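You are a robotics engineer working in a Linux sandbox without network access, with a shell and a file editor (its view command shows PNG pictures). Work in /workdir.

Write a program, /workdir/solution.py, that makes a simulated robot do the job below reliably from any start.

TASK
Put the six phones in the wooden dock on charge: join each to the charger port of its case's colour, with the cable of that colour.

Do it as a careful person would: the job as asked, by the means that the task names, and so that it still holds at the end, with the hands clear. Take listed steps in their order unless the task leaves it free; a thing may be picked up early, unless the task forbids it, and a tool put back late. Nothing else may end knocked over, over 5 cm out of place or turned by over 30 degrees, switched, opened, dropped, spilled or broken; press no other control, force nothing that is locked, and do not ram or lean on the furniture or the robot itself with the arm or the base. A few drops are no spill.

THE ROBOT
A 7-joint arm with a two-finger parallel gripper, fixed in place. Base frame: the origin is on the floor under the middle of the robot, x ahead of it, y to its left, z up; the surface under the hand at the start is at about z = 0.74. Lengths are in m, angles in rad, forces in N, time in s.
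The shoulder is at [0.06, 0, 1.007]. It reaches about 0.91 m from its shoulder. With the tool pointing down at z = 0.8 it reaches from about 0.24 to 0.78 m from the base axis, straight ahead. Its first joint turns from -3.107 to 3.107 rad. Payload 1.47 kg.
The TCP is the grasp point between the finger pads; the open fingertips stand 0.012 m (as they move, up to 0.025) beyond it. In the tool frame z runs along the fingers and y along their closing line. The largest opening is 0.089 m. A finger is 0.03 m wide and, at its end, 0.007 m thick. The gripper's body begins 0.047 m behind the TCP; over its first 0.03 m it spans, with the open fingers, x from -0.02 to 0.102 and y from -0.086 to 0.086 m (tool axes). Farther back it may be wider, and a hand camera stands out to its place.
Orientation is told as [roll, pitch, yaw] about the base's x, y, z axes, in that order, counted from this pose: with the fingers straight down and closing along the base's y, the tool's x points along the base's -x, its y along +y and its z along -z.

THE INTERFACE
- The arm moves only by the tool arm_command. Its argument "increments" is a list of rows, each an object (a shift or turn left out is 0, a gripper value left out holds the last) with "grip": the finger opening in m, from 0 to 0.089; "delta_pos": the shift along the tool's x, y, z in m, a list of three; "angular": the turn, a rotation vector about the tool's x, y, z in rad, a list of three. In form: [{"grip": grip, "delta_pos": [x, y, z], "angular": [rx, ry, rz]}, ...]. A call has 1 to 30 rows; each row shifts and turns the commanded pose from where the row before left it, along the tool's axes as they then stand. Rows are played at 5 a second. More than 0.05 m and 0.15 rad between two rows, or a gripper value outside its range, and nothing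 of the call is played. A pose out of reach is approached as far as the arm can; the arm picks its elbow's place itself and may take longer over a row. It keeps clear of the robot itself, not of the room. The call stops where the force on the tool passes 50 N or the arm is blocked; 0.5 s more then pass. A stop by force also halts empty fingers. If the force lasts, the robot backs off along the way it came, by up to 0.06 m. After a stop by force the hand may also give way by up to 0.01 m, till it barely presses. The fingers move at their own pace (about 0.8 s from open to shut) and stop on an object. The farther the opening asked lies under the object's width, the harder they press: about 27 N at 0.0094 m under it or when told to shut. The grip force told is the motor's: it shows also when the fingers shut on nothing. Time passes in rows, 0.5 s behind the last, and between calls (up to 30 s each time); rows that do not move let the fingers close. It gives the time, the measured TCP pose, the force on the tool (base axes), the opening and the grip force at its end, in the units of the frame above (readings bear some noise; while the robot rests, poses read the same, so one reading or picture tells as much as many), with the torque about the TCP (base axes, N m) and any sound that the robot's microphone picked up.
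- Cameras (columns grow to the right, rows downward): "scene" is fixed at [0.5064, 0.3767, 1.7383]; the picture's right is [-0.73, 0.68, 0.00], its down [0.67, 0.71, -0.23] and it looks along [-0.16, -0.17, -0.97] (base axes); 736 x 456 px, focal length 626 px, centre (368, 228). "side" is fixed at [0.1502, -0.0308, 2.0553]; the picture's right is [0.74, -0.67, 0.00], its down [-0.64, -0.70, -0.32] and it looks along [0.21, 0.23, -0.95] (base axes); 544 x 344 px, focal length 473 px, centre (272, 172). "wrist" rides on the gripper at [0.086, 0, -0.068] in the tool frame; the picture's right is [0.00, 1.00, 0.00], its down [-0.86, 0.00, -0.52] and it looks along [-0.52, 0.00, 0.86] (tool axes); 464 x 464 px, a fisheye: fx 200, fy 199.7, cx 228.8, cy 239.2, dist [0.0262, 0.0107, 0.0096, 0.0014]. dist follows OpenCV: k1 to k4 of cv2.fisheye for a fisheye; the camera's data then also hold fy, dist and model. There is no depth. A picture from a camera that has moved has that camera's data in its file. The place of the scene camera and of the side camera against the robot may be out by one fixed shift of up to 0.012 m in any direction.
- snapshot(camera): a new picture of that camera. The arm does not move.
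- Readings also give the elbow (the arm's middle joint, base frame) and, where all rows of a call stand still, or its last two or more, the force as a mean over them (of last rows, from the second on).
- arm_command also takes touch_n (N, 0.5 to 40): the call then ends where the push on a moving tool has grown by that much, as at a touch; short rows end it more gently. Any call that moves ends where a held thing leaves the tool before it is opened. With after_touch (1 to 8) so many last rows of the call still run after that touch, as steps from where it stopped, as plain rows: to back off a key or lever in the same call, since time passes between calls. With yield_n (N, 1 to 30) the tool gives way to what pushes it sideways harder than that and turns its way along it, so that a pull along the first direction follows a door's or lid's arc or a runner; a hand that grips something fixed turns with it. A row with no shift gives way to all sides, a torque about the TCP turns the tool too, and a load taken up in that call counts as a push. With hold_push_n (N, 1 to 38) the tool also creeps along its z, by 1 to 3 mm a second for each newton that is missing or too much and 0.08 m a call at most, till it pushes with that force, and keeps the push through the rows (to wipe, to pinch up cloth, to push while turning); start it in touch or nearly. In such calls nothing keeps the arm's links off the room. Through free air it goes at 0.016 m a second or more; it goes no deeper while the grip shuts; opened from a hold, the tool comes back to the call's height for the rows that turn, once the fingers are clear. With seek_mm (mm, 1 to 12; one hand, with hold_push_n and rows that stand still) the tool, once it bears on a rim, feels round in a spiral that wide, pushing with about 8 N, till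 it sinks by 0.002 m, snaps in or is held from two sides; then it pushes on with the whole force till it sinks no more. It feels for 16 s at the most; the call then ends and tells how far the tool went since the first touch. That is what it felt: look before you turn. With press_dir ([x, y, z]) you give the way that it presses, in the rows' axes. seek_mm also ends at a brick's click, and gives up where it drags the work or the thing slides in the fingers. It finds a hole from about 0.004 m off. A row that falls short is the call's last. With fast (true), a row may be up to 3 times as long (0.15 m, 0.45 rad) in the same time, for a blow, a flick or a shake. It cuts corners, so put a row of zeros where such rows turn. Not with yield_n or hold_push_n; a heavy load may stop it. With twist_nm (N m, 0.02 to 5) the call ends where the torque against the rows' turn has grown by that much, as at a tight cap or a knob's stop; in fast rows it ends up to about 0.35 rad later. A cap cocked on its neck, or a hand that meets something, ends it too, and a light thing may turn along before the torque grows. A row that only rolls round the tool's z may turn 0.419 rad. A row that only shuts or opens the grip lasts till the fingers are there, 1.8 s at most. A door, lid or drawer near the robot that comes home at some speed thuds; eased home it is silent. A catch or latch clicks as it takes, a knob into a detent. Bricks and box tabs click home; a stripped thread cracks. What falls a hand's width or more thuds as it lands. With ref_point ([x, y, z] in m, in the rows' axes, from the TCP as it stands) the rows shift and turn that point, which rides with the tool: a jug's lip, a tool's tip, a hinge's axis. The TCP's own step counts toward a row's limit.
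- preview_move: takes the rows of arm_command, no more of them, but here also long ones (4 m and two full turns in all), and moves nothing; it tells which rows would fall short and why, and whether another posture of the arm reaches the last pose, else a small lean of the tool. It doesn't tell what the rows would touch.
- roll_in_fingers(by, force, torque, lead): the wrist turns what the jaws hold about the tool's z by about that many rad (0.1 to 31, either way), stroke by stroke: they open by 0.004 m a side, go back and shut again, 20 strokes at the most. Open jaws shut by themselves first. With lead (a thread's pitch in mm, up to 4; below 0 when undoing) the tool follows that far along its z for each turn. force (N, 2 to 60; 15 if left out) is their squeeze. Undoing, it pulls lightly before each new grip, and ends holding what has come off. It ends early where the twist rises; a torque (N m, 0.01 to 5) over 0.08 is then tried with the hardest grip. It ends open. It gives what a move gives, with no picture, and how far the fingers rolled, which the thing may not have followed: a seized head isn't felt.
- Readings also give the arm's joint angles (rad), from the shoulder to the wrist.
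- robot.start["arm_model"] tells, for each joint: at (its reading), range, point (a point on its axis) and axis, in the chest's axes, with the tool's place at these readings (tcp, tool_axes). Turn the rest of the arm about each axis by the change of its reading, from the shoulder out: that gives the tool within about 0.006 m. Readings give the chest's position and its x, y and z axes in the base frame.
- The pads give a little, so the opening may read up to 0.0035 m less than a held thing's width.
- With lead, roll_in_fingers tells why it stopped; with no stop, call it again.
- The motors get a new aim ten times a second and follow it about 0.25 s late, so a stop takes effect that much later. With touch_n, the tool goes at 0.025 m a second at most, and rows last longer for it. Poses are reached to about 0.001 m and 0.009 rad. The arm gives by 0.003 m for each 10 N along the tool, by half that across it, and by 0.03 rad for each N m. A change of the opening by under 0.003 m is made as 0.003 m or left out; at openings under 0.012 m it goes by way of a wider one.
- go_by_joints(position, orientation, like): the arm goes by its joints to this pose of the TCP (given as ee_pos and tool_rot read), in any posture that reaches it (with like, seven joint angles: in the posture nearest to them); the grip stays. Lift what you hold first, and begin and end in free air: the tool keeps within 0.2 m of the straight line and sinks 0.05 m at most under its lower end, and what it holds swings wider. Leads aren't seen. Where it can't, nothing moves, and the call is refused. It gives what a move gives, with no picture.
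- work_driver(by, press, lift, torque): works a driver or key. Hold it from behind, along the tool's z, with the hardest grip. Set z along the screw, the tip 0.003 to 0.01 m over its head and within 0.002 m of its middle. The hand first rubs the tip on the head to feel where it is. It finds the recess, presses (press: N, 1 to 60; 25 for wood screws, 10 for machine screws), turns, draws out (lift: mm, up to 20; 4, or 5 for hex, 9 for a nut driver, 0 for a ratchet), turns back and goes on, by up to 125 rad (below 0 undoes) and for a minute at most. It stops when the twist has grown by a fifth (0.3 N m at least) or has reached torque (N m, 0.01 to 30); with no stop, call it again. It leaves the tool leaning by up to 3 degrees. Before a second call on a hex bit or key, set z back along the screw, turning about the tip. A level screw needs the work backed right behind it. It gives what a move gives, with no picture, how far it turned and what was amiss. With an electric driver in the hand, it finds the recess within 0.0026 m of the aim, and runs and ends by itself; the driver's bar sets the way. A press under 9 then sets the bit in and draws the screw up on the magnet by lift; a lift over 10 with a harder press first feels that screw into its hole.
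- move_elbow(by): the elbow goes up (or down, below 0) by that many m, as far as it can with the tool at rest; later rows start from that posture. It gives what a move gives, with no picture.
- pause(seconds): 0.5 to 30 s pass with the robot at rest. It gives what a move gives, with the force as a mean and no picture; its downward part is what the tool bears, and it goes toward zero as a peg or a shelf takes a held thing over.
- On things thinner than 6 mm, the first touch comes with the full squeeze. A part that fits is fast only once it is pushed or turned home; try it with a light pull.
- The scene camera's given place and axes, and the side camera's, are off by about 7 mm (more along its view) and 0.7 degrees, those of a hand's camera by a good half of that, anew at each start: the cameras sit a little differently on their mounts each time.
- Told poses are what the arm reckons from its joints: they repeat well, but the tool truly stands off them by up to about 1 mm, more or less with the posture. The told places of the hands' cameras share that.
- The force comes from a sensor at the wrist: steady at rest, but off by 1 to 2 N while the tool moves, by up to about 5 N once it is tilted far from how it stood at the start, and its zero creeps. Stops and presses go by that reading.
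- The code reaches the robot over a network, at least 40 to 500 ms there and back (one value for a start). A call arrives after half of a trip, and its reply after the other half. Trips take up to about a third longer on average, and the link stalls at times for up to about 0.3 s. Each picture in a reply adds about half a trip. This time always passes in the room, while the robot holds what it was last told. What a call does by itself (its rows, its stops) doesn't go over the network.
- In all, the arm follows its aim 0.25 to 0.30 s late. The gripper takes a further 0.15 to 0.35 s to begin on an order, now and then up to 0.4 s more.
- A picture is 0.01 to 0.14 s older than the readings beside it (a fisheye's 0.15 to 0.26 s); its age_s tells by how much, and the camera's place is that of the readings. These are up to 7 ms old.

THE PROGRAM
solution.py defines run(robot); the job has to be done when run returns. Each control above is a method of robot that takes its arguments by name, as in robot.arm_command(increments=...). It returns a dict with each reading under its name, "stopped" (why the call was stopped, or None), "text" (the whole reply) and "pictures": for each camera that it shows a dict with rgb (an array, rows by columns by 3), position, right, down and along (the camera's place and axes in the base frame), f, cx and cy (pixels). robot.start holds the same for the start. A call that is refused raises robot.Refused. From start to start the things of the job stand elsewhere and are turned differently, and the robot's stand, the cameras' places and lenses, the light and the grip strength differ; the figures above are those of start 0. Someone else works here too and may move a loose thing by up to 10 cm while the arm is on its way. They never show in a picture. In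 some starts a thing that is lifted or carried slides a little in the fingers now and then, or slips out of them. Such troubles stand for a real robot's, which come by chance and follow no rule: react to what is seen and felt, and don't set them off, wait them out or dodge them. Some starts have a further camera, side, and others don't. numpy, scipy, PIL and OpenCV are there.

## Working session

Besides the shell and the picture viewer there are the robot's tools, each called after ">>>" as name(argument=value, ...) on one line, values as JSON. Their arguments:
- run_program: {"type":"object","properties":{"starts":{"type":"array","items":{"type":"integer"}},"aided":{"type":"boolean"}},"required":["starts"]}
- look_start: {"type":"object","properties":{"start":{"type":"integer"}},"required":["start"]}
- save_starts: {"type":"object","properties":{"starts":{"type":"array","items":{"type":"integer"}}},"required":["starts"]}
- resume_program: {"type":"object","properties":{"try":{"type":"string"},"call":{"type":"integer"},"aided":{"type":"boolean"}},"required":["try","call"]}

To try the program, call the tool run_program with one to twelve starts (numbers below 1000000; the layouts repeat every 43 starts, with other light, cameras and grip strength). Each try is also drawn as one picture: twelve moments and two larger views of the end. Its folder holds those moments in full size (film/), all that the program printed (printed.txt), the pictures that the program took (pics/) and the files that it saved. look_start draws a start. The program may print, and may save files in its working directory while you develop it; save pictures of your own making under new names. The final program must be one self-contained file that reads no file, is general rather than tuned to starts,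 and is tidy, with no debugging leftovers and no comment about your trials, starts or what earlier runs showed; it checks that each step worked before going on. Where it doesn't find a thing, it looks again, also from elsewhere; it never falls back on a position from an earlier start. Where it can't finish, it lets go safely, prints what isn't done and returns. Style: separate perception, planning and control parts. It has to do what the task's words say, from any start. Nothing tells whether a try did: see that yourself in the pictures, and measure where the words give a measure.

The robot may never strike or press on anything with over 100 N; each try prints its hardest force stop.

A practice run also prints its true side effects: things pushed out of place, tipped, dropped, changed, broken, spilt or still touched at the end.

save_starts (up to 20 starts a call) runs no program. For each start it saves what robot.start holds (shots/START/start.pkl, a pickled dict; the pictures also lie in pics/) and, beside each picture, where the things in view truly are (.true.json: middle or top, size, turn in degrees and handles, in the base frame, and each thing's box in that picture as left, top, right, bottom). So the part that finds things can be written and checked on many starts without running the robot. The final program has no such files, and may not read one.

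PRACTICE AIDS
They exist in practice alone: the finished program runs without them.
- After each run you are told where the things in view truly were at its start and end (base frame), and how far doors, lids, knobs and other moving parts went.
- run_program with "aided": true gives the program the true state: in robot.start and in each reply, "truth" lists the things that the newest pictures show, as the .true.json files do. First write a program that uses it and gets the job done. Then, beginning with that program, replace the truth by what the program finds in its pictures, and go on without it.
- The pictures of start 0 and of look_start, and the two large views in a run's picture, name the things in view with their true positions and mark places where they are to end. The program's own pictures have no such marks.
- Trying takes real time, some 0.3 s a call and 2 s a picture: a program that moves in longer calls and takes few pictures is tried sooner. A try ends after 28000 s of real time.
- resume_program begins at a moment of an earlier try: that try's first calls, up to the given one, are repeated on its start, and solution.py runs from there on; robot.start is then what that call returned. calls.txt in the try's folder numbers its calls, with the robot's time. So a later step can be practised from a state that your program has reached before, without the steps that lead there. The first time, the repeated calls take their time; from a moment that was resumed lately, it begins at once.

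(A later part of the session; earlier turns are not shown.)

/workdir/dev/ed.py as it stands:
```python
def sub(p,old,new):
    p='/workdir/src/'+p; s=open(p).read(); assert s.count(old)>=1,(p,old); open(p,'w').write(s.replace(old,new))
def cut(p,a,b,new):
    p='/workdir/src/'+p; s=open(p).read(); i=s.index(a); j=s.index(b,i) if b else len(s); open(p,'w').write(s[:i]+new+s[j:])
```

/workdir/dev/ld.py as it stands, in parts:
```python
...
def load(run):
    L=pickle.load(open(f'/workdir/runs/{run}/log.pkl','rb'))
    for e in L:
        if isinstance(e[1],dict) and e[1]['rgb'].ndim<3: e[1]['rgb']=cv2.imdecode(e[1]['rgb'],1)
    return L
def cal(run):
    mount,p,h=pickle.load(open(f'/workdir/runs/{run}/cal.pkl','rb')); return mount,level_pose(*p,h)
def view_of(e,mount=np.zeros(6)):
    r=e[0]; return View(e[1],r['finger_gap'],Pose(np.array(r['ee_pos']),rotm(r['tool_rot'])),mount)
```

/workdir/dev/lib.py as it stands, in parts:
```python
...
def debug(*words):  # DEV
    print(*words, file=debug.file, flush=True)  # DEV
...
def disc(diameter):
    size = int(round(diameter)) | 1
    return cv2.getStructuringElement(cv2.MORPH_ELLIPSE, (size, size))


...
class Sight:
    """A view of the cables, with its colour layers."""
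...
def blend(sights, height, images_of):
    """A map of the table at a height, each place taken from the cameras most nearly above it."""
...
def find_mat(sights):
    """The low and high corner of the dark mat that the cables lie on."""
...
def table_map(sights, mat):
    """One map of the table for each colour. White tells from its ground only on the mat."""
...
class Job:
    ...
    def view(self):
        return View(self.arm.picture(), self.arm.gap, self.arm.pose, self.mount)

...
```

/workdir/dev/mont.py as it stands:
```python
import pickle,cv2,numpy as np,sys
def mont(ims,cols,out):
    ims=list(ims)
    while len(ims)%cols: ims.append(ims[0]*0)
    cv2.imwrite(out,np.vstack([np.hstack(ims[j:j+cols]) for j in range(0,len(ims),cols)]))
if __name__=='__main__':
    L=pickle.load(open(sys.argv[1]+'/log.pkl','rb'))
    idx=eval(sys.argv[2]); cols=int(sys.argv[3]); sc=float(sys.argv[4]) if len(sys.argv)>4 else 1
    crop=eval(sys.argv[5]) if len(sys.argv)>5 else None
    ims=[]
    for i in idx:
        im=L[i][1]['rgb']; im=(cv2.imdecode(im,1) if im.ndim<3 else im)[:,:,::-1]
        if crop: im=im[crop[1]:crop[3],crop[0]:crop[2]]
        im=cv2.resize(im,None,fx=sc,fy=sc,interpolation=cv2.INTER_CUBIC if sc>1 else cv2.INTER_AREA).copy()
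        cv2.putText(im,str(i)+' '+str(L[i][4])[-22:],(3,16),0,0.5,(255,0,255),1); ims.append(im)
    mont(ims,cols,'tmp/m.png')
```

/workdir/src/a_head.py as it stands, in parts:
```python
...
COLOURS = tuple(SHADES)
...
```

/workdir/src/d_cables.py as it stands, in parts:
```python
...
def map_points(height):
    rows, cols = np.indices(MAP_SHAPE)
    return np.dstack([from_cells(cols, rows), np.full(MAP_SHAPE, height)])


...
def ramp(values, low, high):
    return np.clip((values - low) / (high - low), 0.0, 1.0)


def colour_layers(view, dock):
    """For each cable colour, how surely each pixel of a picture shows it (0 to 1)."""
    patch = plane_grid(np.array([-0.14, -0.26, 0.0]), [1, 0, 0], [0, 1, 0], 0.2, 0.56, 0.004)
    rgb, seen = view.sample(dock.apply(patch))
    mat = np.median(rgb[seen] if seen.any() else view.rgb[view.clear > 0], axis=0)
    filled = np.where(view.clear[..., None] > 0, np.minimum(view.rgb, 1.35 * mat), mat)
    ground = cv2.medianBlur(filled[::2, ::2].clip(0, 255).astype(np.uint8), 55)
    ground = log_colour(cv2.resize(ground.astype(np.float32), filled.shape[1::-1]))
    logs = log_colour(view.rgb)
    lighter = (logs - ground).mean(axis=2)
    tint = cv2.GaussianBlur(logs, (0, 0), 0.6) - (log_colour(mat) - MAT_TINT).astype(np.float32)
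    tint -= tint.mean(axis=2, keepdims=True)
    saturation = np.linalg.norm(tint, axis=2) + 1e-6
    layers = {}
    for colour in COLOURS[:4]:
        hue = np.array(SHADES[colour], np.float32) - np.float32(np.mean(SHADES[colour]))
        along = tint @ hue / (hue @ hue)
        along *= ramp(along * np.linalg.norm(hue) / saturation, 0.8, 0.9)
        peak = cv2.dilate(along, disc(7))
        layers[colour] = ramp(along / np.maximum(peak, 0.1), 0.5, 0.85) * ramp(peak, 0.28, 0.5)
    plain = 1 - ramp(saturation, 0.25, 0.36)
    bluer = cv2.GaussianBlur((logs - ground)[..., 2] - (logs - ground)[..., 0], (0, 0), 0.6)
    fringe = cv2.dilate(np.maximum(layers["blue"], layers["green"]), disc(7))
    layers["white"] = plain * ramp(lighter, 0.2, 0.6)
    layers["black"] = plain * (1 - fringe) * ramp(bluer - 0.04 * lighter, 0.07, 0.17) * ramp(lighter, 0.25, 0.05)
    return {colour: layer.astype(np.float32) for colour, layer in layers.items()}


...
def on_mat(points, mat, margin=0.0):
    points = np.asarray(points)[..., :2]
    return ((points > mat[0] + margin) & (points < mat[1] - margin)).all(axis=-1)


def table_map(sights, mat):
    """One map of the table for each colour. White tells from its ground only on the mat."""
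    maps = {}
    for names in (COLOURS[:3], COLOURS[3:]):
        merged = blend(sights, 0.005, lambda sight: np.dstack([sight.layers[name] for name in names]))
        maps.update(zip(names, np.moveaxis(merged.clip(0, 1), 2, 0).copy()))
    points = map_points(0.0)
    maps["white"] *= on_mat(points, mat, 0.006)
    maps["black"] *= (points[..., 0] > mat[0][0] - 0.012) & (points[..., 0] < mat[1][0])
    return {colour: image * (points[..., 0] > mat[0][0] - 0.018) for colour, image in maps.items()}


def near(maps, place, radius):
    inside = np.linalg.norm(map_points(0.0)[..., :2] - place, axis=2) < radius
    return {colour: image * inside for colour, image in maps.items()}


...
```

```bash
cd /workdir; cat src/g_job.py
```

```text
# ======================================================================================
# Control: the job
# ======================================================================================

TRAVEL_HEIGHT = 0.11
HANG_HEIGHT = 0.265
CARRY_HEIGHT = 0.335
HANG_AHEAD = np.array([0.042, -0.004])
PROBES = [(0.0, 0.0), (0.001, 0.0), (-0.001, 0.0), (0.0, 0.0025), (0.0, -0.0025), (0.0, 0.005),
          (0.001, 0.0025), (-0.001, 0.0025), (0.002, 0.0), (-0.002, 0.0)]
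PUSH_STAGE = 0.0025
PUSH_LIMIT = 18.0
RIM_FORCE = 11.0
SIDE_GIVE = 0.0002
HOME_WITHIN = {WIDE: 0.0035, NARROW: 0.005}


@dataclass
class Hold:
    """A plug in the fingers: the hand's pose in its frame, and the opening that it was taken with."""
    plug: Plug
    grip: Pose
    gap: float


class Job:
    def __init__(self, robot):
        self.arm = Arm(robot)
        self.mount = np.zeros(6)
        self.dock = None
        self.mat = None
        self.ports = {}
        self.side_errors = []
        self.records = {colour: Record() for colour in COLOURS}

    # ---------------------------------------------------------------- looking

    def view(self):
        return View(self.arm.picture(), self.arm.gap, self.arm.pose, self.mount)

    def view_from(self, hand, grip=None):
        self.arm.move(leaned(self.dock @ hand), rest=3, grip=grip)
        return self.view()

    def locate_dock(self):
        """Find the charger from high up, then calibrate the camera on it from close by."""
        lookouts = ((0.25, 0.38, 0.4), (0.6, 0.42, 0.8), (-0.2, 0.4, 0.0), (0.2, 0.5, 0.4), (1.1, 0.42, 1.2),
                    (-0.7, 0.42, -0.7))
        for attempt, (bearing, radius, heading) in enumerate(lookouts):
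            self.arm.unfold(hand_pose(*(SHOULDER[:2] + radius * unit(bearing)), TABLE_Z + 0.29, heading, 0.3))
            self.dock = find_dock(self.view(), 0.9)
            change = 0.012 * (attempt % 3)
            ahead = hand_pose(-0.12 - 2 * change, -0.225 + change, 0.25, 0.0, 0.3)
            if self.dock is None or not within_reach(self.dock @ ahead):
                continue
            overview = self.view_from(ahead)
            self.dock = find_dock(overview, 0.7)
            if self.dock is not None and self.calibrate(*read_labels(overview, self.dock), change):
                return True
        return False

    def calibrate(self, labels, grey, change):
        stations = ([(y, 1.9, 0.0) for y in (-0.42, -0.24, -0.06)] + [(y, 0.0, 0.45) for y in (-0.09, -0.4)]
                    + [(y, -1.9, 0.0) for y in (-0.41, -0.23, -0.05)])
        views = [self.view_from(hand_pose(-0.07 - change, y + change, 0.095, heading, tilt), grip=0.02)
                 for y, heading, tilt in stations]
        label_names = name_colours(labels - grey)[0]
        result = calibrate(views, self.dock, label_names)
        if result is None:
            return False
        self.mount, dock = result
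        self.dock = level_pose(*dock.p[:2], TABLE_Z, dock.heading)
        case_names = case_colours(views, dock, label_names)
        for colour in COLOURS:
            self.ports[colour, WIDE] = in_bay(CHARGER_PORT, label_names.index(colour))
            self.ports[colour, NARROW] = in_bay(PHONE_PORT, case_names.index(colour))
        return True

    def ports_in_use(self, colour):
        return {shape: self.ports[colour, shape] for shape in self.records[colour].seated}

    def survey(self):
        self.arm.rise(TABLE_Z + TRAVEL_HEIGHT)
        stops = [0.0, -0.175, -0.35, -0.525]
        if self.dock.inverse().apply(self.arm.aim.p)[1] < stops[1] - 0.09:
            stops.reverse()
        self.arm.move(leaned(self.dock @ hand_pose(-0.18, stops[0], 0.15)), grip=0.089)
        self.arm.unfold(self.arm.aim)
        sights = [Sight(self.view_from(hand_pose(-0.18, y, 0.15)), self.dock) for y in stops]
        if self.mat is None:
            self.mat = find_mat(sights)
        return read_table(sights, self.mat, {colour: self.ports_in_use(colour) for colour in COLOURS})

    def inspect(self, colour, shape, places):
        """Measure a plug in two close views of each place where it may lie. None unless it is found lying flat."""
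        seated = self.ports_in_use(colour)
        for place in places:
            self.arm.rise(TABLE_Z + TRAVEL_HEIGHT - 0.025)
            sights = [Sight(self.view_from(hand_pose(min(place[0], -0.045) - 0.075, place[1] + side, 0.085), grip=0.026), self.dock)
                      for side in (0.05, -0.05)]
            found = find_plugs(near(table_map(sights, self.mat), place, 0.075), colour, seated)
            guess = min(found.values(), key=lambda plug: np.linalg.norm(plug.xy - place), default=None)
            if guess is None:
                debug("no plug")  # DEV
                continue
            plug = measure_plug(sights, guess, [kind for kind in SHAPES if kind not in seated])
            debug("plug", colour, plug.shape.name, (plug.pose.p * 1000).round(1), "h %.0f p %.0f r %.0f" % tuple(np.degrees([plug.pose.heading, plug.pitch, plug.roll])), round(plug.score, 2))  # DEV
            if plug.shape is shape:
                return Plug(colour, shape, resting_pose(plug)) if plug.score > 0.7 and abs(plug.roll) < 0.7 else None
        return None

    def inspect_cord(self, stretch):
        """Find a stretch of cord again, from right above it."""
        self.arm.rise(TABLE_Z + TRAVEL_HEIGHT - 0.025)
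        sight = Sight(self.view_from(hand_pose(stretch.xy[0] - 0.086, stretch.xy[1], 0.085), grip=0.026), self.dock)
        maps = near(table_map([sight], self.mat), stretch.xy, 0.04)
        found = cord_handle(maps, stretch.colour, stretch.xy, lambda place: place + unit(stretch.pose.heading))
        debug("plug", stretch.colour, "cord", ((found or stretch).pose.p * 1000).round(1), "h %.0f p 0 r 0" % np.degrees((found or stretch).pose.heading), int(bool(found)))  # DEV
        return found

    def seat_gaps(self, colour, aside=0.0):
        """For both ports of a colour, how far the plug stands back from its seat; None where there is none."""
        self.arm.rise(TABLE_Z + TRAVEL_HEIGHT)
        y = np.mean([self.ports[colour, shape][1] for shape in SHAPES])
        view = self.view_from(hand_pose(-0.11 - abs(aside), y + aside, 0.11), grip=0.026)
        return {shape: drawn_out(view, self.dock @ seat_of(self.ports, colour, shape), colour, shape) for shape in SHAPES}

    # ---------------------------------------------------------------- handling plugs

    def shifted(self, hand, x=0.0, y=0.0, z=0.0):
        """A pose of the hand, shifted along the dock's axes."""
        return hand.shifted(self.dock.R @ [x, y, z])

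    def holding(self, hold):
        return abs(self.arm.gap - hold.gap) < 0.002

    def hold_is_true(self, hold):
        """Whether a plug still sits in the fingers much as it was taken."""
        plug = hold.plug
        pose = self.arm.pose @ hold.grip.inverse()
        return self.holding(hold) and (plug.shape is CORD or not has_slid(self.view(), pose, plug.colour, plug.shape))

    def take(self, plug, goals, look=True):
        """Grip a plug by its sides. None, with the hand open and up, where that fails."""
        arm, shape = self.arm, plug.shape
        grip, taking = plan_grip(shape, self.dock @ plug.pose, [self.dock @ goal for goal in goals])
        debug("grip", (grip.p * 1000).round(1), turn_vector(grip.R.T @ hand_pose(0, 0, 0).R).round(2), taking.R[:, 2].round(2))  # DEV
        arm.rise(taking.p[2] + 0.075)
        arm.move(taking.shifted([0, 0, 0.075]), grip=shape.width + 0.009)
        arm.move(taking.shifted([0, 0, 0.06]), rest=2)
        if not look or plug_shown(Sight(self.view(), self.dock), plug) > 0.4:
            arm.settle(taking.shifted([0, 0, 0.04]))
            if arm.move(taking.shifted([0, 0, 0.008]), step=0.005, touch_n=5.0):
                arm.move(taking, step=0.002, touch_n=5.0, rest=1)
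            if 0.0015 < arm.pose.p[2] - taking.p[2] < 0.004:
                arm.move(arm.pose.shifted([0, 0, 0.0005]), rest=1)
            short = arm.pose.p[2] - taking.p[2]
            if short < 0.0045:
                arm.set_grip(0.0)
                debug("grip force", arm.reading["gripper_force"], round(short * 1000, 1))  # DEV
                if not arm.reading["stopped"] and abs(arm.gap - shape.width) < 0.0014:
                    return Hold(plug, grip.shifted([0, 0, short]), arm.gap)
        debug("take failed", arm.gap)  # DEV
        self.let_go(shape.width)
        return None

    def let_go(self, width):
        self.arm.set_grip(max(width, min(self.arm.gap, width + 0.005)) + 0.008)
        self.arm.rise(self.arm.aim.p[2] + 0.02, step=0.01)
        self.arm.rise(TABLE_Z + TRAVEL_HEIGHT)

    def hand_at(self, hold, x, y, z, heading=0.0):
        """The hand's pose that puts a held plug at a place, pitched up where the reach demands it."""
        for raised in np.arange(0.0, 0.9, 0.03):
            hand = self.dock @ Pose(np.array([x, y, z]), about_z(heading) @ turn([0.0, -raised, 0.0])) @ hold.grip
            if within_reach(hand):
                return hand
        return leaned(self.dock @ level_pose(x, y, z, heading) @ hold.grip)

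    def carry(self, hold, place):
        """Lift a cable clear by a plug, and lower it so that the other plug comes to lie beside place."""
        arm, plug = self.arm, hold.plug
        heading = plug.pose.heading
        over = np.clip(plug.xy + 0.04 * unit(heading), [-0.2, -np.inf], [-0.07, np.inf])
        above = place + HANG_AHEAD
        return (arm.move(self.shifted(arm.aim, x=-0.006, z=0.025), step=0.0125)
                and arm.move(self.hand_at(hold, *over, CARRY_HEIGHT, heading), eased=True, step=0.04)
                and arm.move(self.hand_at(hold, min(above[0], -0.07), above[1], CARRY_HEIGHT), eased=True, step=0.03)
                and arm.move(self.hand_at(hold, *above, HANG_HEIGHT), eased=True, step=0.02, rest=5)
                and arm.move(self.hand_at(hold, *above, HANG_HEIGHT - 0.035), step=0.008)
                and arm.move(self.hand_at(hold, place[0] - 0.028, place[1], 0.07), step=0.016, rest=2))

    def bring_round(self, hold, place):
        """Bring the plug of a cable whose other end is in to a place, over whatever is plugged in."""
        arm, plug = self.arm, hold.plug
        height = PHONE_PORT[2] + (0.0 if abs(plug.xy[1] - place[1]) < 0.03 else 0.025)
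        return (arm.move(self.shifted(arm.aim, x=-0.006, z=0.025), step=0.0125)
                and arm.move(self.hand_at(hold, min(plug.xy[0], -0.035), plug.xy[1], height, plug.pose.heading),
                             self.hand_at(hold, place[0] - 0.05, place[1], height), step=0.02, rest=2))

    def lay_down(self, hold, place, clearance):
        """Set a held plug on the table and let go of it."""
        height = hold.plug.shape.height / 2
        self.arm.move(self.hand_at(hold, *place, height + 0.03), step=0.016)
        self.arm.move(self.hand_at(hold, *place, height + clearance), step=0.003, touch_n=3.0)
        self.let_go(hold.plug.shape.width)

    def give_up(self, hold):
        """Free the hand. A plug that is still held may sit askew, so it is let go a little above the table."""
        if self.holding(hold):
            here = (self.dock.inverse() @ self.arm.pose @ hold.grip.inverse()).p
            place = [min(here[0] - 0.015, -0.045), here[1]]
            self.arm.move(self.hand_at(hold, *place, here[2]), step=0.008)
            self.lay_down(hold, place, clearance=0.015)
        else:
            self.let_go(hold.plug.shape.width)

    # ---------------------------------------------------------------- pushing plugs home

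    def press(self, line, travel, probing):
        """Push toward the dock in stages, along a line and then giving way to side forces, and take the load off.

        Returns "home" at a snap, else "inside" where the hand got on under load, else "stopped" or "free".
        """
        arm, inward = self.arm, self.dock.R[:, 0]
        at_rest, push, gained, outcome = arm.force, 0.0, 0.0, "free"
        for stage in range(round(travel / PUSH_STAGE)):
            before, loaded = arm.pose.p, push > 2.5
            aside = SIDE_GIVE * (arm.force - at_rest) if loaded else 0.6 * (line.p - before) * (stage < 2)
            moved = arm.move(arm.aim.shifted(aside + (PUSH_STAGE - aside @ inward) * inward), step=0.0015, rest=2)
            push = (at_rest - arm.force) @ inward
            gained += loaded * (arm.pose.p - before) @ inward
            if push > 2.5:
                outcome = "inside" if gained > 0.001 else "stopped"
            if arm.heard("snap"):
                outcome = "home"
            if outcome == "home" or not moved or push > (RIM_FORCE if probing and outcome == "stopped" else PUSH_LIMIT):
                break
        debug("press", outcome, round(push, 1), round(gained * 1000, 1))  # DEV
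        arm.move(arm.pose, step=0.004, rest=1)
        return "stopped" if outcome == "inside" and gained < 0.003 else outcome

    def insert(self, hold):
        """Push a held plug into its port, trying to all sides where it meets the rim."""
        arm, shape = self.arm, hold.plug.shape
        home = self.dock @ seat_of(self.ports, hold.plug.colour, shape) @ hold.grip
        mouth = self.shifted(home, x=-shape.tip_length, y=np.median(self.side_errors or [0.0]))
        if not arm.move(self.shifted(mouth, x=-0.024 if shape is NARROW else -0.014), step=0.02):
            return "free"
        for y, z in PROBES:
            start = self.shifted(mouth, x=-0.004, y=y, z=z)
            if not (arm.settle(start, step=0.004) and self.holding(hold)):
                return "free"
            outcome = self.press(start, shape.tip_length + 0.019, probing=True)
            if outcome != "stopped":
                break
            arm.move(self.shifted(arm.aim, x=-0.006), step=0.003)
        if outcome == "home" and shape is WIDE:
            self.side_errors.append(np.clip((arm.pose.p - home.p) @ self.dock.R[:, 1], -0.001, 0.001))
        return outcome

    def push_home(self, colour, shape):
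        """Take a plug that sticks in its port farther back, and push it on. True once it is home."""
        seat = seat_of(self.ports, colour, shape)
        for attempt in range(3):
            out = self.seat_gaps(colour)[shape]
            if out is None or (attempt and out < HOME_WITHIN[shape]):
                return out is not None
            hold = self.take(Plug(colour, shape, seat.shifted([-out - 0.004, 0.0, 0.0])), [seat], look=False)
            if hold:
                outcome = self.press(self.arm.pose, out + 0.015, probing=False)
                self.let_go(shape.width)
                if outcome == "home":
                    return True
        return False

    def plug_in(self, hold):
        """Push a held plug home and let go of it; one that finds no way in is laid down for another try."""
        colour, shape = hold.plug.colour, hold.plug.shape
        outcome = self.insert(hold)
        if outcome in ("home", "inside"):
            self.let_go(shape.width)
        else:
            self.give_up(hold)
        home = outcome == "home" or (outcome == "inside" and self.push_home(colour, shape))
        if home:
            self.records[colour].seated.add(shape)
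        return home

    # ---------------------------------------------------------------- the steps

    def move_cable(self, hold, place):
        """Bring a held plug close to a place, with the rest of its cable laid out where that is loose."""
        record = self.records[hold.plug.colour]
        if record.seated:
            arrived = self.bring_round(hold, place)
        else:
            record.moves += 1
            record.faults.clear()
            record.tried.clear()
            arrived = self.carry(hold, place)
        if arrived and self.hold_is_true(hold):
            return True
        self.give_up(hold)
        return False

    def park(self, step, places):
        colour, shape = step.handle.colour, step.handle.shape
        handle = self.inspect_cord(step.handle) if shape is CORD else self.inspect(colour, shape, places)
        hold = handle and self.take(handle, [], look=shape is not CORD)
        if not (hold and self.move_cable(hold, step.place)):
            return False
        self.lay_down(hold, step.rest, clearance=0.006 if shape is CORD else 0.0005)
        return True

    def join(self, colour, shape, places):
        seat = seat_of(self.ports, colour, shape)
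        plug = self.inspect(colour, shape, places)
        hold = plug and self.take(plug, [seat])
        return hold and self.move_cable(hold, seat.p[:2]) and self.plug_in(hold)

    def redo(self, colour):
        """Pull a wide plug out, lay its cable out anew and plug it in again."""
        self.check_seats([colour])
        if self.records[colour].seated != {WIDE}:
            return False
        seat = seat_of(self.ports, colour, WIDE)
        hold = self.take(Plug(colour, WIDE, seat), [seat], look=False)
        if not hold:
            self.records[colour].moves += 1
            return False
        self.arm.move(self.shifted(self.arm.aim, x=-0.024), step=0.003)
        self.records[colour].seated.clear()
        return self.move_cable(hold, seat.p[:2]) and self.plug_in(hold)

    def perform(self, step, table):
        colour, shape = step.handle.colour, step.handle.shape
        record = self.records[colour]
        plugs = sorted(table.cables[colour].plugs.values(), key=lambda plug: plug.shape is not shape)
        places = [plug.xy for plug in plugs]
        if step.kind == "park":
            done = self.park(step, places)
        else:
            done = self.join(colour, shape, places) if step.kind == "join" else self.redo(colour)
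            if done and NARROW not in record.seated:
                shape = NARROW
                done = self.join(colour, shape, [seat_of(self.ports, colour, WIDE).p[:2] - SPREAD - [0.015, 0.0]])
        if not done:
            record.faults[shape] += 1
            record.tried.append(step.handle.xy)

    def check_seats(self, colours):
        """Look at the ports of these colours, push on plugs that are not quite in, and correct the records."""
        for colour in sorted(colours, key=lambda colour: self.ports[colour, WIDE][1]):
            seated, gaps = self.records[colour].seated, self.seat_gaps(colour)
            for aside in (0.025, -0.025):
                if any(gaps[shape] is None for shape in seated):
                    gaps.update({shape: out for shape, out in self.seat_gaps(colour, aside).items() if out is not None})
            for shape, out in gaps.items():
                if out is not None and ((shape in seated and out < HOME_WITHIN[shape]) or self.push_home(colour, shape)):
                    seated.add(shape)
                else:
                    seated.discard(shape)

    # ---------------------------------------------------------------- the whole job

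    def missing(self):
        return [f"{colour} {shape.name}" for colour in COLOURS for shape in SHAPES if shape not in self.records[colour].seated]

    def work(self):
        """Do the job. Returns what is not done, or None."""
        if not self.locate_dock():
            return "the charger was not found"
        for _ in range(45):
            table = self.survey() if self.missing() else None
            step = table and choose_step(table, self.ports, self.records)
            if step:
                debug("STEP", step.kind, step.handle.colour, step.handle.shape.name, step.handle.xy.round(3), step.place, step.rest)  # DEV
                self.perform(step, table)
            else:
                missing = self.missing()
                self.check_seats(COLOURS)
                if self.missing() == missing or not self.missing():
                    break
        return "these plugs are not in: " + ", ".join(self.missing()) if self.missing() else None


def run(robot):
    job = Job(robot)
    trouble = job.work()
    job.arm.rise(TABLE_Z + 0.2)
    print(f"Not done: {trouble}." if trouble else "All six phones are on charge.")
```

```bash
cd /workdir; cat dev/t19.py; echo ------; cat dev/wrap.py; echo ------; cat dev/x3.py; echo -----; cat dev/ld.py; echo ----; cat dev/sm.py; echo ----; cat dev/pk.py; cat dev/ed.py; cat dev/build.sh; ls; ls runs 2>/dev/null | tail -30
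```

```text
# t19.py run call : survey at/after a call, draw the cord handles
from ld import *
import lib,time,re
lib.debug.file=sys.stdout; ims=[]
for a in sys.argv[1:]:
    run,call=a.split(':'); L=load(run); mount,dock=cal(run)
    P={int(m[2]):int(m[1]) for m in re.finditer(r'#(\d+) pic(\d+)',open(f'../runs/{run}/log.txt').read())}
    al=[i for i,e in enumerate(L) if e[4].endswith('survey')]
    mat=find_mat([Sight(view_of(L[i],mount),dock) for i in al[:4]])
    k=next(j for j in range(0,len(al),4) if P[al[j+3]]>=int(call)); S=[Sight(view_of(L[i],mount),dock) for i in al[k:k+4]]
    ports={}
    for b,c in enumerate(COLOURS): ports[c,WIDE]=in_bay(CHARGER_PORT,b); ports[c,NARROW]=in_bay(PHONE_PORT,b)
    T=read_table(S,mat,{c:{} for c in COLOURS})
    im=(255*(blend(S,0.005,lambda s:s.view.rgb).clip(0,255)/255)**0.7).astype(np.uint8)[:,:,::-1].copy(); im=cv2.resize(im,None,fx=1.6,fy=1.6)
    px=lambda p:tuple((to_cells(p)*1.6).round().astype(int).tolist())
    for c in COLOURS:
        r=Record(); r.faults[WIDE]=2; t=time.time(); h=choose_handle(T,c,r)
        for p in T.cables[c].plugs.values(): cv2.putText(im,p.shape.name[0],px(p.xy),0,0.5,(255,255,0),1)
        if h:
            cv2.arrowedLine(im,px(h.point(-0.015)),px(h.point(0.015)),(255,0,255),1)
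            for q in finger_prints(h,0.003): cv2.circle(im,px(q),1,(255,0,255),-1)
            print(c,h.shape.name,h.xy.round(3),resting_place(T,h,np.zeros(2)),round(time.time()-t,2))
    ims.append(im[:480])
    print(choose_step(T,ports,{c:Record() for c in COLOURS}).kind)
mont(ims,1,'../tmp/m.png')
------

# ---- development proxy
import pickle as _pk, time as _tm
class _Proxy:
    SKIP=('t','ee_pos','tool_rot','contact_force','ft_torque','finger_gap','gripper_force','joint angles','elbow','chest position','chest axes',"joints allow a turn about the tool's z of")
    def __init__(s,r): s.r=r; s.start=r.start; s.Refused=r.Refused; s.n=0; s.pics=[]; s.last=r.start; s.job=None
    def __getattr__(s,name):
        def call(**k):
            import inspect as _i
            who='/'.join(f.function for f in _i.stack(0)[1:7][::-1] if f.function not in ('play','move','view','picture','work','run','perform','<listcomp>','_run','wrapped','view_from','<module>','_run_code','_run_module_as_main'))
            l=getattr(s.r,name)(**k); s.n+=1; d=s.job and s.job.dock
            if name=='snapshot':
                pic=dict(l['pictures'][k['camera']]); pic['rgb']=cv2.imencode('.png',pic['rgb'])[1]
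                s.pics.append(({q:s.last[q] for q in ('ee_pos','tool_rot','finger_gap')},pic,l.get('truth'),k['camera'],who))
                debug(f'#{s.n} pic{len(s.pics)-1} {who}'); return l
            s.last=l; p=np.array(l['ee_pos']); F=np.array(l['contact_force'])
            if d: p=d.inverse().apply(p); F=F@d.R
            ex=[x[:150] for x in l['text'].split('\n') if x.split(':')[0] not in s.SKIP+('stops so far',) and 'mean' not in x]
            debug(f"#{s.n} {who} n{len(k.get('increments',[]))} t{l['t']} p{(p*1000).round(1).tolist()} F{F.round(1).tolist()} g{l['finger_gap']} j{l['joint angles'][2]}",ex or '')
            return l
        return call
_run=run
_Job=Job
def run(robot):
    global Job
    np.set_printoptions(linewidth=250,suppress=True)
    debug.file=open('log.txt','w'); P=_Proxy(robot)
    class Job(_Job):
        def __init__(s,r): super().__init__(r); P.job=s
    try: (globals().get('experiment') or _run)(P)
    finally:
        _pk.dump(P.pics,open('log.pkl','wb')); j=P.job
        if j and j.dock: _pk.dump((j.mount,j.dock.p,j.dock.heading),open('cal.pkl','wb'))
------

# ---- deliberate drops, to practise recovery
_plain=_Proxy.__getattr__
def _dropping(s,name):
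    call=_plain(s,name)
    def wrapped(**k):
        import inspect as _i
        fs=[f.function for f in _i.stack(0)[1:6]]
        if 'rng' not in s.__dict__: s.rng=np.random.default_rng(int(s.start['pictures']['wrist']['rgb'].sum())); s.drops=0
        rows=k.get('increments',[])
        if name=='arm_command' and s.drops<2 and ('carry' in fs or 'bring_round' in fs) and s.rng.random()<len(rows)*(0.008 if 'carry' in fs else 0.012):
            j=int(s.rng.integers(len(rows))); rows=[dict(r) for r in rows[:j+3]]; rows[max(j-1,0)]['grip']=0.024
            l=dict(call(increments=rows+[{}]*2*(len(rows)<28))); s.drops+=1; debug('DROP',s.n); l['stopped']='dropped'; return l
        return call(**k)
    return wrapped
_Proxy.__getattr__=_dropping
-----
import sys,pickle,numpy as np
sys.path.insert(0,'/workdir/dev')
from lib import *
from base import rotm
from mont import mont
def load(run):
    L=pickle.load(open(f'/workdir/runs/{run}/log.pkl','rb'))
    for e in L:
        if isinstance(e[1],dict) and e[1]['rgb'].ndim<3: e[1]['rgb']=cv2.imdecode(e[1]['rgb'],1)
    return L
def cal(run):
    mount,p,h=pickle.load(open(f'/workdir/runs/{run}/cal.pkl','rb')); return mount,level_pose(*p,h)
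def view_of(e,mount=np.zeros(6)):
    r=e[0]; return View(e[1],r['finger_gap'],Pose(np.array(r['ee_pos']),rotm(r['tool_rot'])),mount)
----
import sys,re
# one line per step
for run in sys.argv[1:]:
    print('==',run); out=''
    for l in open(f'/workdir/runs/{run}/log.txt'):
        l=l.strip()
        if l.startswith('STEP'): w=l.split(); out+=f'\n{n} {w[1]} {w[2]} {w[3][0]}:'
        elif l.startswith('#'):
            n=l.split()[0]; m=re.search(r' p\[(.*?)\]',l)
            if m: z=[round(float(x)) for x in m[1].split(',')]
            if 'left the tool' in l: out+=f' SLIP({n} {l.split()[1].split("/")[-1]})'
            elif 'as much as was asked' in l: out+=f' T({l.split()[1].split("/")[-1]})'
            elif 'passed its limit' in l or 'blocked' in l: out+=f' FORCE({n})'
            elif 'out of reach' in l: out+=' reach'
            m=re.search(r"heard: ([^']*)",l)
            if m and m[1]!='snap': out+=f' <{m[1]}>'
        elif l.startswith('plug '):
            m=re.match(r'plug \w+ (\w)\w+ \[(.*)\] h (\S+) p (\S+) r (\S+) (\S+)',l); p=[round(float(x)) for x in m[2].split()]
            out+=f' | {m[1]}{p} h{m[3]} p{m[4]} r{m[5]} {m[6]}'.replace(', ',',')
        elif l.startswith('press'): w=l.split(); out+=f' {w[1][0].upper()}{float(w[2]):.0f}/{w[3]}'
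        elif l.startswith(('take failed','no plug','shove')): out+=' !'+l
        elif l.startswith('seat'):
            w=l.split()
            if float(w[3])>3.2 or float(w[4])<0.3: out+=f' seat({w[1]} {w[2][0]} {w[3]} {w[4]})'
        elif l.startswith('held'):
            w=l.split()
            if abs(float(w[3]))>3.5 and float(w[4])>0.25: out+=f' held({w[3]} {w[4]} {w[5]})'
        elif l.startswith('DROP'): out+=f' DROP({n} z{z})'
        elif l.startswith(('Trouble','ERR')): out+=' '+l
    print(out.strip())
----
# pk.py cols scale crop run:call run:call ...   (first picture at or after a call)
import sys,re,pickle,cv2,numpy as np
from mont import mont
cols,sc,crop=int(sys.argv[1]),float(sys.argv[2]),eval(sys.argv[3]); ims=[]; C={}
for a in sys.argv[4:]:
    run,calls=a.split(':')
    if run not in C: C[run]=pickle.load(open(f'/workdir/runs/{run}/log.pkl','rb'))
    P=[(int(m[1]),int(m[2])) for m in re.finditer(r'#(\d+) pic(\d+)',open(f'/workdir/runs/{run}/log.txt').read())]
    for c in calls.split(','):
        c,_,o=c.partition('+'); j=next(i for i,(n,k) in enumerate(P) if n>=int(c))+int(o or 0); n,k=P[j]
        im=cv2.imdecode(C[run][k][1]['rgb'],1)[:,:,::-1]
        if crop: im=im[crop[1]:crop[3],crop[0]:crop[2]]
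        im=cv2.resize(im,None,fx=sc,fy=sc,interpolation=cv2.INTER_CUBIC if sc>1 else cv2.INTER_AREA).copy()
        cv2.putText(im,f'{run[9:]} #{n} {C[run][k][4][-12:]}',(3,16),0,0.5,(255,0,255),1); ims.append(im)
mont(ims,cols,'/workdir/tmp/m.png')
def sub(p,old,new):
    p='/workdir/src/'+p; s=open(p).read(); assert s.count(old)>=1,(p,old); open(p,'w').write(s.replace(old,new))
def cut(p,a,b,new):
    p='/workdir/src/'+p; s=open(p).read(); i=s.index(a); j=s.index(b,i) if b else len(s); open(p,'w').write(s[:i]+new+s[j:])
#!/bin/bash
# usage: build.sh [extra dev files]
cd /workdir; cat src/[a-z]_*.py > dev/lib.py; cat dev/lib.py "$@" > solution.py
dev
pics
runs
shots
solution.py
src
start0
tmp
012_start4
012_start5
012_start6
012_start7
012_start8
012_start9
013_start7
014_start7
015_start10
015_start3
015_start5
016_start1
016_start4
016_start5
016_start6
016_start8
016_start9
017_start0
017_start1
017_start11
017_start12
017_start13
017_start14
017_start15
017_start2
017_start4
017_start6
017_start8
017_start9
019_start15
```

```bash
cd /workdir; python3 dev/sm.py 019_start15; grep -n survey runs/019_start15/log.txt | grep pic | awk '{print $1}' | tr '\n' ' '; ls runs/019_start15; cat runs/019_start15/printed.txt | head -30
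```

```text
== 019_start15
#31 join green w: | w[-81,-4,5] h31 p-0 r6 0.97 <thud> DROP(#46 z[-73, -30, 356])
#58 join white w: | w[-94,-280,7] h32 p-1 r9 0.98 <thud> DROP(#75 z[24, -364, 265])
#87 park blue w: | w[-47,-514,6] h36 p1 r13 0.97
#122 join black w: | w[-121,-63,7] h-20 p3 r18 0.97 <thud> DROP(#138 z[-75, -454, 357])
#150 join red w: | w[-81,-142,6] h20 p1 r8 0.98 <thud> DROP(#164 z[-74, -129, 356])
#176 join yellow w: | w[-158,-392,6] h11 p0 r12 0.85 T(take) !take failed 0.0255
#199 join black w: | w[-160,-413,8] h10 p7 r-1 0.61
#214 park white n: | n[-55,-336,7] h-45 p5 r-6 0.98 T(lay_down)
#248 join blue w: | w[-175,-499,6] h-5 p-0 r9 0.98 H10/8.1 | n[-27,-316,6] h0 p6 r-5 0.98 H8/5.2
#323 join green w: | w[-137,34,6] h-29 p-2 r9 0.98 H8/7.6 | n[-30,-231,5] h-3 p5 r-1 0.98 H8/5.2
#393 join yellow w: | w[-158,-391,6] h12 p-0 r12 0.85 T(take) !take failed 0.0265
#416 park black n: | w[-147,-412,10] h-33 p-23 r1 0.69 | w[-157,-413,7] h10 p7 r-3 0.62
#435 join white w: | w[-205,-275,8] h-16 p-2 r-12 0.84 T(take) !take failed 0.0265
#461 join white w: | w[-205,-275,8] h-15 p-2 r-12 0.85 T(take) !take failed 0.026
#485 join black w: | w[-158,-412,8] h8 p8 r-1 0.62
#500 park white n: | w[-210,-294,7] h3 p-4 r87 0.81 | w[-205,-275,8] h-16 p-5 r-12 0.88
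#519 park black n: | w[-146,-413,9] h-33 p-21 r-1 0.69 | w[-158,-413,8] h5 p15 r-2 0.63
#538 join white w: | w[-205,-275,8] h-16 p-4 r-11 0.87 T(take) !take failed 0.0255
#563 park red w: | w[-77,-29,6] h-5 p3 r6 0.98 T(lay_down)
#597 join red w: | w[-121,13,6] h-6 p2 r7 0.98 H12/8.2 | n[-28,-46,5] h-1 p4 r0 0.98 H8/5.2
#671 park yellow n: | n[-149,-436,5] h11 p1 r8 0.87 T(take) !take failed 0.0215
#694 join yellow w: | w[-158,-391,6] h12 p-1 r12 0.85 T(take) !take failed 0.0255
#717 join black w: | w[-157,-412,7] h9 p7 r-3 0.62
#732 park white n: | n[-212,-295,8] h3 p-5 r6 0.84 T(take) !take failed 0.022
#756 park black n: | w[-149,-413,7] h-6 p14 r-10 0.72 | w[-169,-419,8] h-142 p-6 r2 0.59
#775 park black n: | w[-150,-413,8] h-1 p18 r-4 0.74 | w[-174,-413,8] h175 p-5 r6 0.63
#794 join white w: | w[-206,-274,7] h-15 p-4 r-10 0.92 T(take) !take failed 0.026
#818 park white n: | n[-213,-295,8] h3 p-5 r5 0.86 T(take) !take failed 0.0215
#842 park white n: | n[-213,-295,7] h3 p-6 r3 0.89 T(take) !take failed 0.0215
#866 park yellow n: | n[-149,-437,6] h10 p2 r9 0.9 T(take) !take failed 0.0208
#889 join yellow w: | w[-158,-391,5] h12 p-1 r11 0.83 T(take) !take failed 0.0253
#913 park yellow n: | n[-148,-443,6] h8 p2 r5 0.94 T(take) !take failed 0.022
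#939 park yellow n: | n[-147,-446,5] h7 p3 r4 0.97 T(take) !take failed 0.022 seat(black w -3.0 -0.03) seat(black n 16.5 0.19) seat(white w 9.5 -0.09) seat(white n 21.0 -0.08) seat(yellow w -3.0 -0.0) seat(yellow n -3.0 0.01)
32:#25 34:#27 36:#29 38:#31 66:#52 68:#54 70:#56 72:#58 102:#81 104:#83 106:#85 108:#87 145:#116 147:#118 149:#120 151:#122 180:#144 182:#146 184:#148 186:#150 213:#170 215:#172 217:#174 219:#176 242:#193 244:#195 246:#197 248:#199 261:#208 263:#210 265:#212 267:#214 303:#242 305:#244 307:#246 309:#248 392:#317 394:#319 396:#321 398:#323 476:#387 478:#389 480:#391 482:#393 505:#410 507:#412 509:#414 511:#416 531:#429 533:#431 535:#433 537:#435 563:#455 565:#457 567:#459 569:#461 593:#479 595:#481 597:#483 599:#485 612:#494 614:#496 616:#498 618:#500 638:#513 640:#515 642:#517 644:#519 664:#532 666:#534 668:#536 670:#538 695:#557 697:#559 699:#561 701:#563 737:#591 739:#593 741:#595 743:#597 825:#665 827:#667 829:#669 831:#671 855:#688 857:#690 859:#692 861:#694 884:#711 886:#713 888:#715 890:#717 903:#726 905:#728 907:#730 909:#732 934:#750 936:#752 938:#754 940:#756 960:#769 962:#771 964:#773 966:#775 986:#788 988:#790 990:#792 992:#794 1016:#812 1018:#814 1020:#816 1022:#818 1047:#836 1049:#838 1051:#840 1053:#842 1078:#860 1080:#862 1082:#864 1084:#866 1108:#883 1110:#885 1112:#887 1114:#889 1138:#907 1140:#909 1142:#911 1144:#913 1171:#933 1173:#935 1175:#937 1177:#939 1203:#958 1205:#960 1207:#962 1209:#964 cal.pkl
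calls.txt
film
film.png
log.pkl
log.txt
pics
printed.txt
solution.py
Not done: these plugs are not in: yellow wide, yellow narrow, white wide, white narrow, black wide, black narrow.
```

```bash
cd /workdir/dev; cat > t20.py <<'EOF'
# t20.py colour run:call ... : map and colour layer
from ld import *
import lib,time,re
lib.debug.file=sys.stdout; ims=[]
col=sys.argv[1]
for a in sys.argv[2:]:
    run,call=a.split(':'); L=load(run); mount,dock=cal(run)
    P={int(m[2]):int(m[1]) for m in re.finditer(r'#(\d+) pic(\d+)',open(f'../runs/{run}/log.txt').read())}
    al=[i for i,e in enumerate(L) if e[4].endswith('survey')]
    mat=find_mat([Sight(view_of(L[i],mount),dock) for i in al[:4]])
    k=next(j for j in range(0,len(al),4) if P[al[j+3]]>=int(call)); S=[Sight(view_of(L[i],mount),dock) for i in al[k:k+4]]
    M=table_map(S,mat)
    im=(255*(blend(S,0.005,lambda s:s.view.rgb).clip(0,255)/255)**0.7).astype(np.uint8)[:,:,::-1].copy()
    ims+= [im[:300],np.dstack([(M[col]*255).astype(np.uint8)]*3)[:300]]
    print(mat)
mont(ims,2,'../tmp/m.png')
EOF
python3 t20.py black 019_start15:31 019_start15:671 017_start1:20 017_start4:20
```

```text
(array([-0.253, -0.564]), array([-0.018,  0.059]))
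(array([-0.253, -0.564]), array([-0.018,  0.059]))
(array([-0.253, -0.563]), array([-0.018,  0.064]))
(array([-0.253, -0.564]), array([-0.018,  0.058]))
```

View /workdir/tmp/m.png

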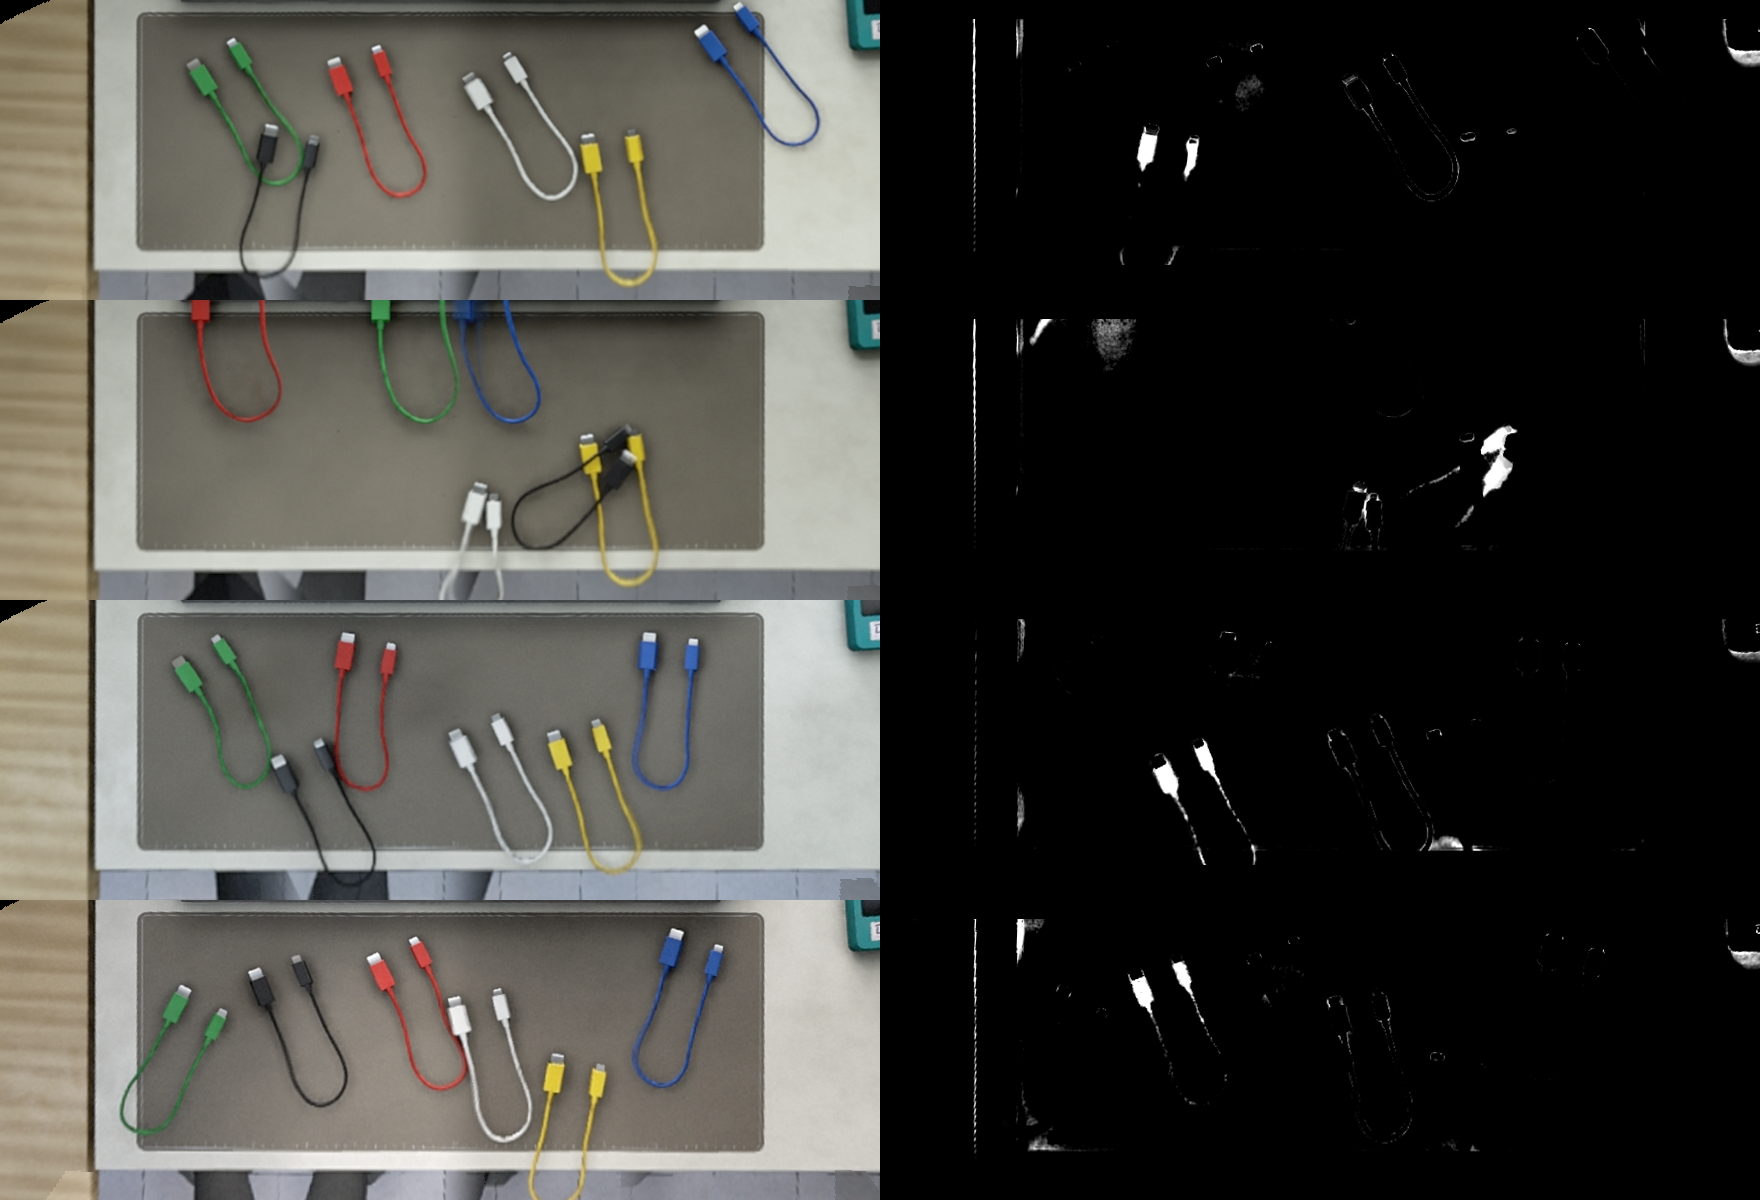

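```bash
cd /workdir/dev; cat > e1.py <<'EOF'
from ed import *
sub('d_cables.py','''    return {colour: layer.astype(np.float32) for colour, layer in layers.items()}
''','''    groove = np.minimum(cv2.morphologyEx(lighter, cv2.MORPH_BLACKHAT, disc(11)), -lighter)
    beside_others = cv2.dilate(np.max([layers[colour] for colour in COLOURS[:5]], axis=0), disc(7))
    layers["black cord"] = plain * (1 - beside_others) * ramp(groove, 0.25, 0.45)
    return {colour: layer.astype(np.float32) for colour, layer in layers.items()}
''')
cut('d_cables.py','def table_map','def near','''def table_map(sights, mat):
    """One map of the table for each colour. White and a black cord tell from their ground only on the mat."""
    maps = {}
    for names in (COLOURS[:4], (*COLOURS[4:], "black cord")):
        merged = blend(sights, 0.005, lambda sight: np.dstack([sight.layers[name] for name in names]))
        maps.update(zip(names, np.moveaxis(merged.clip(0, 1), 2, 0).copy()))
    points = map_points(0.0)
    inside = on_mat(points, mat, 0.006)
    maps["white"] *= inside
    maps["black"] *= on_mat(points, (mat[0] - [0.012, 0.06], mat[1] + [0.0, 0.03]))
    maps["black"] = np.maximum(maps["black"], maps.pop("black cord") * inside)
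    return {colour: image * (points[..., 0] > mat[0][0] - 0.018) for colour, image in maps.items()}


''')
EOF
python3 e1.py; bash build.sh dev/wrap.py dev/x3.py; python3 t20.py black 019_start15:31 019_start15:671 017_start1:20 017_start4:20 017_start9:20
```

```text
(array([-0.253, -0.564]), array([-0.018,  0.059]))
(array([-0.253, -0.564]), array([-0.018,  0.059]))
(array([-0.253, -0.563]), array([-0.018,  0.064]))
(array([-0.253, -0.564]), array([-0.018,  0.058]))
(array([-0.252, -0.564]), array([-0.018,  0.064]))
```

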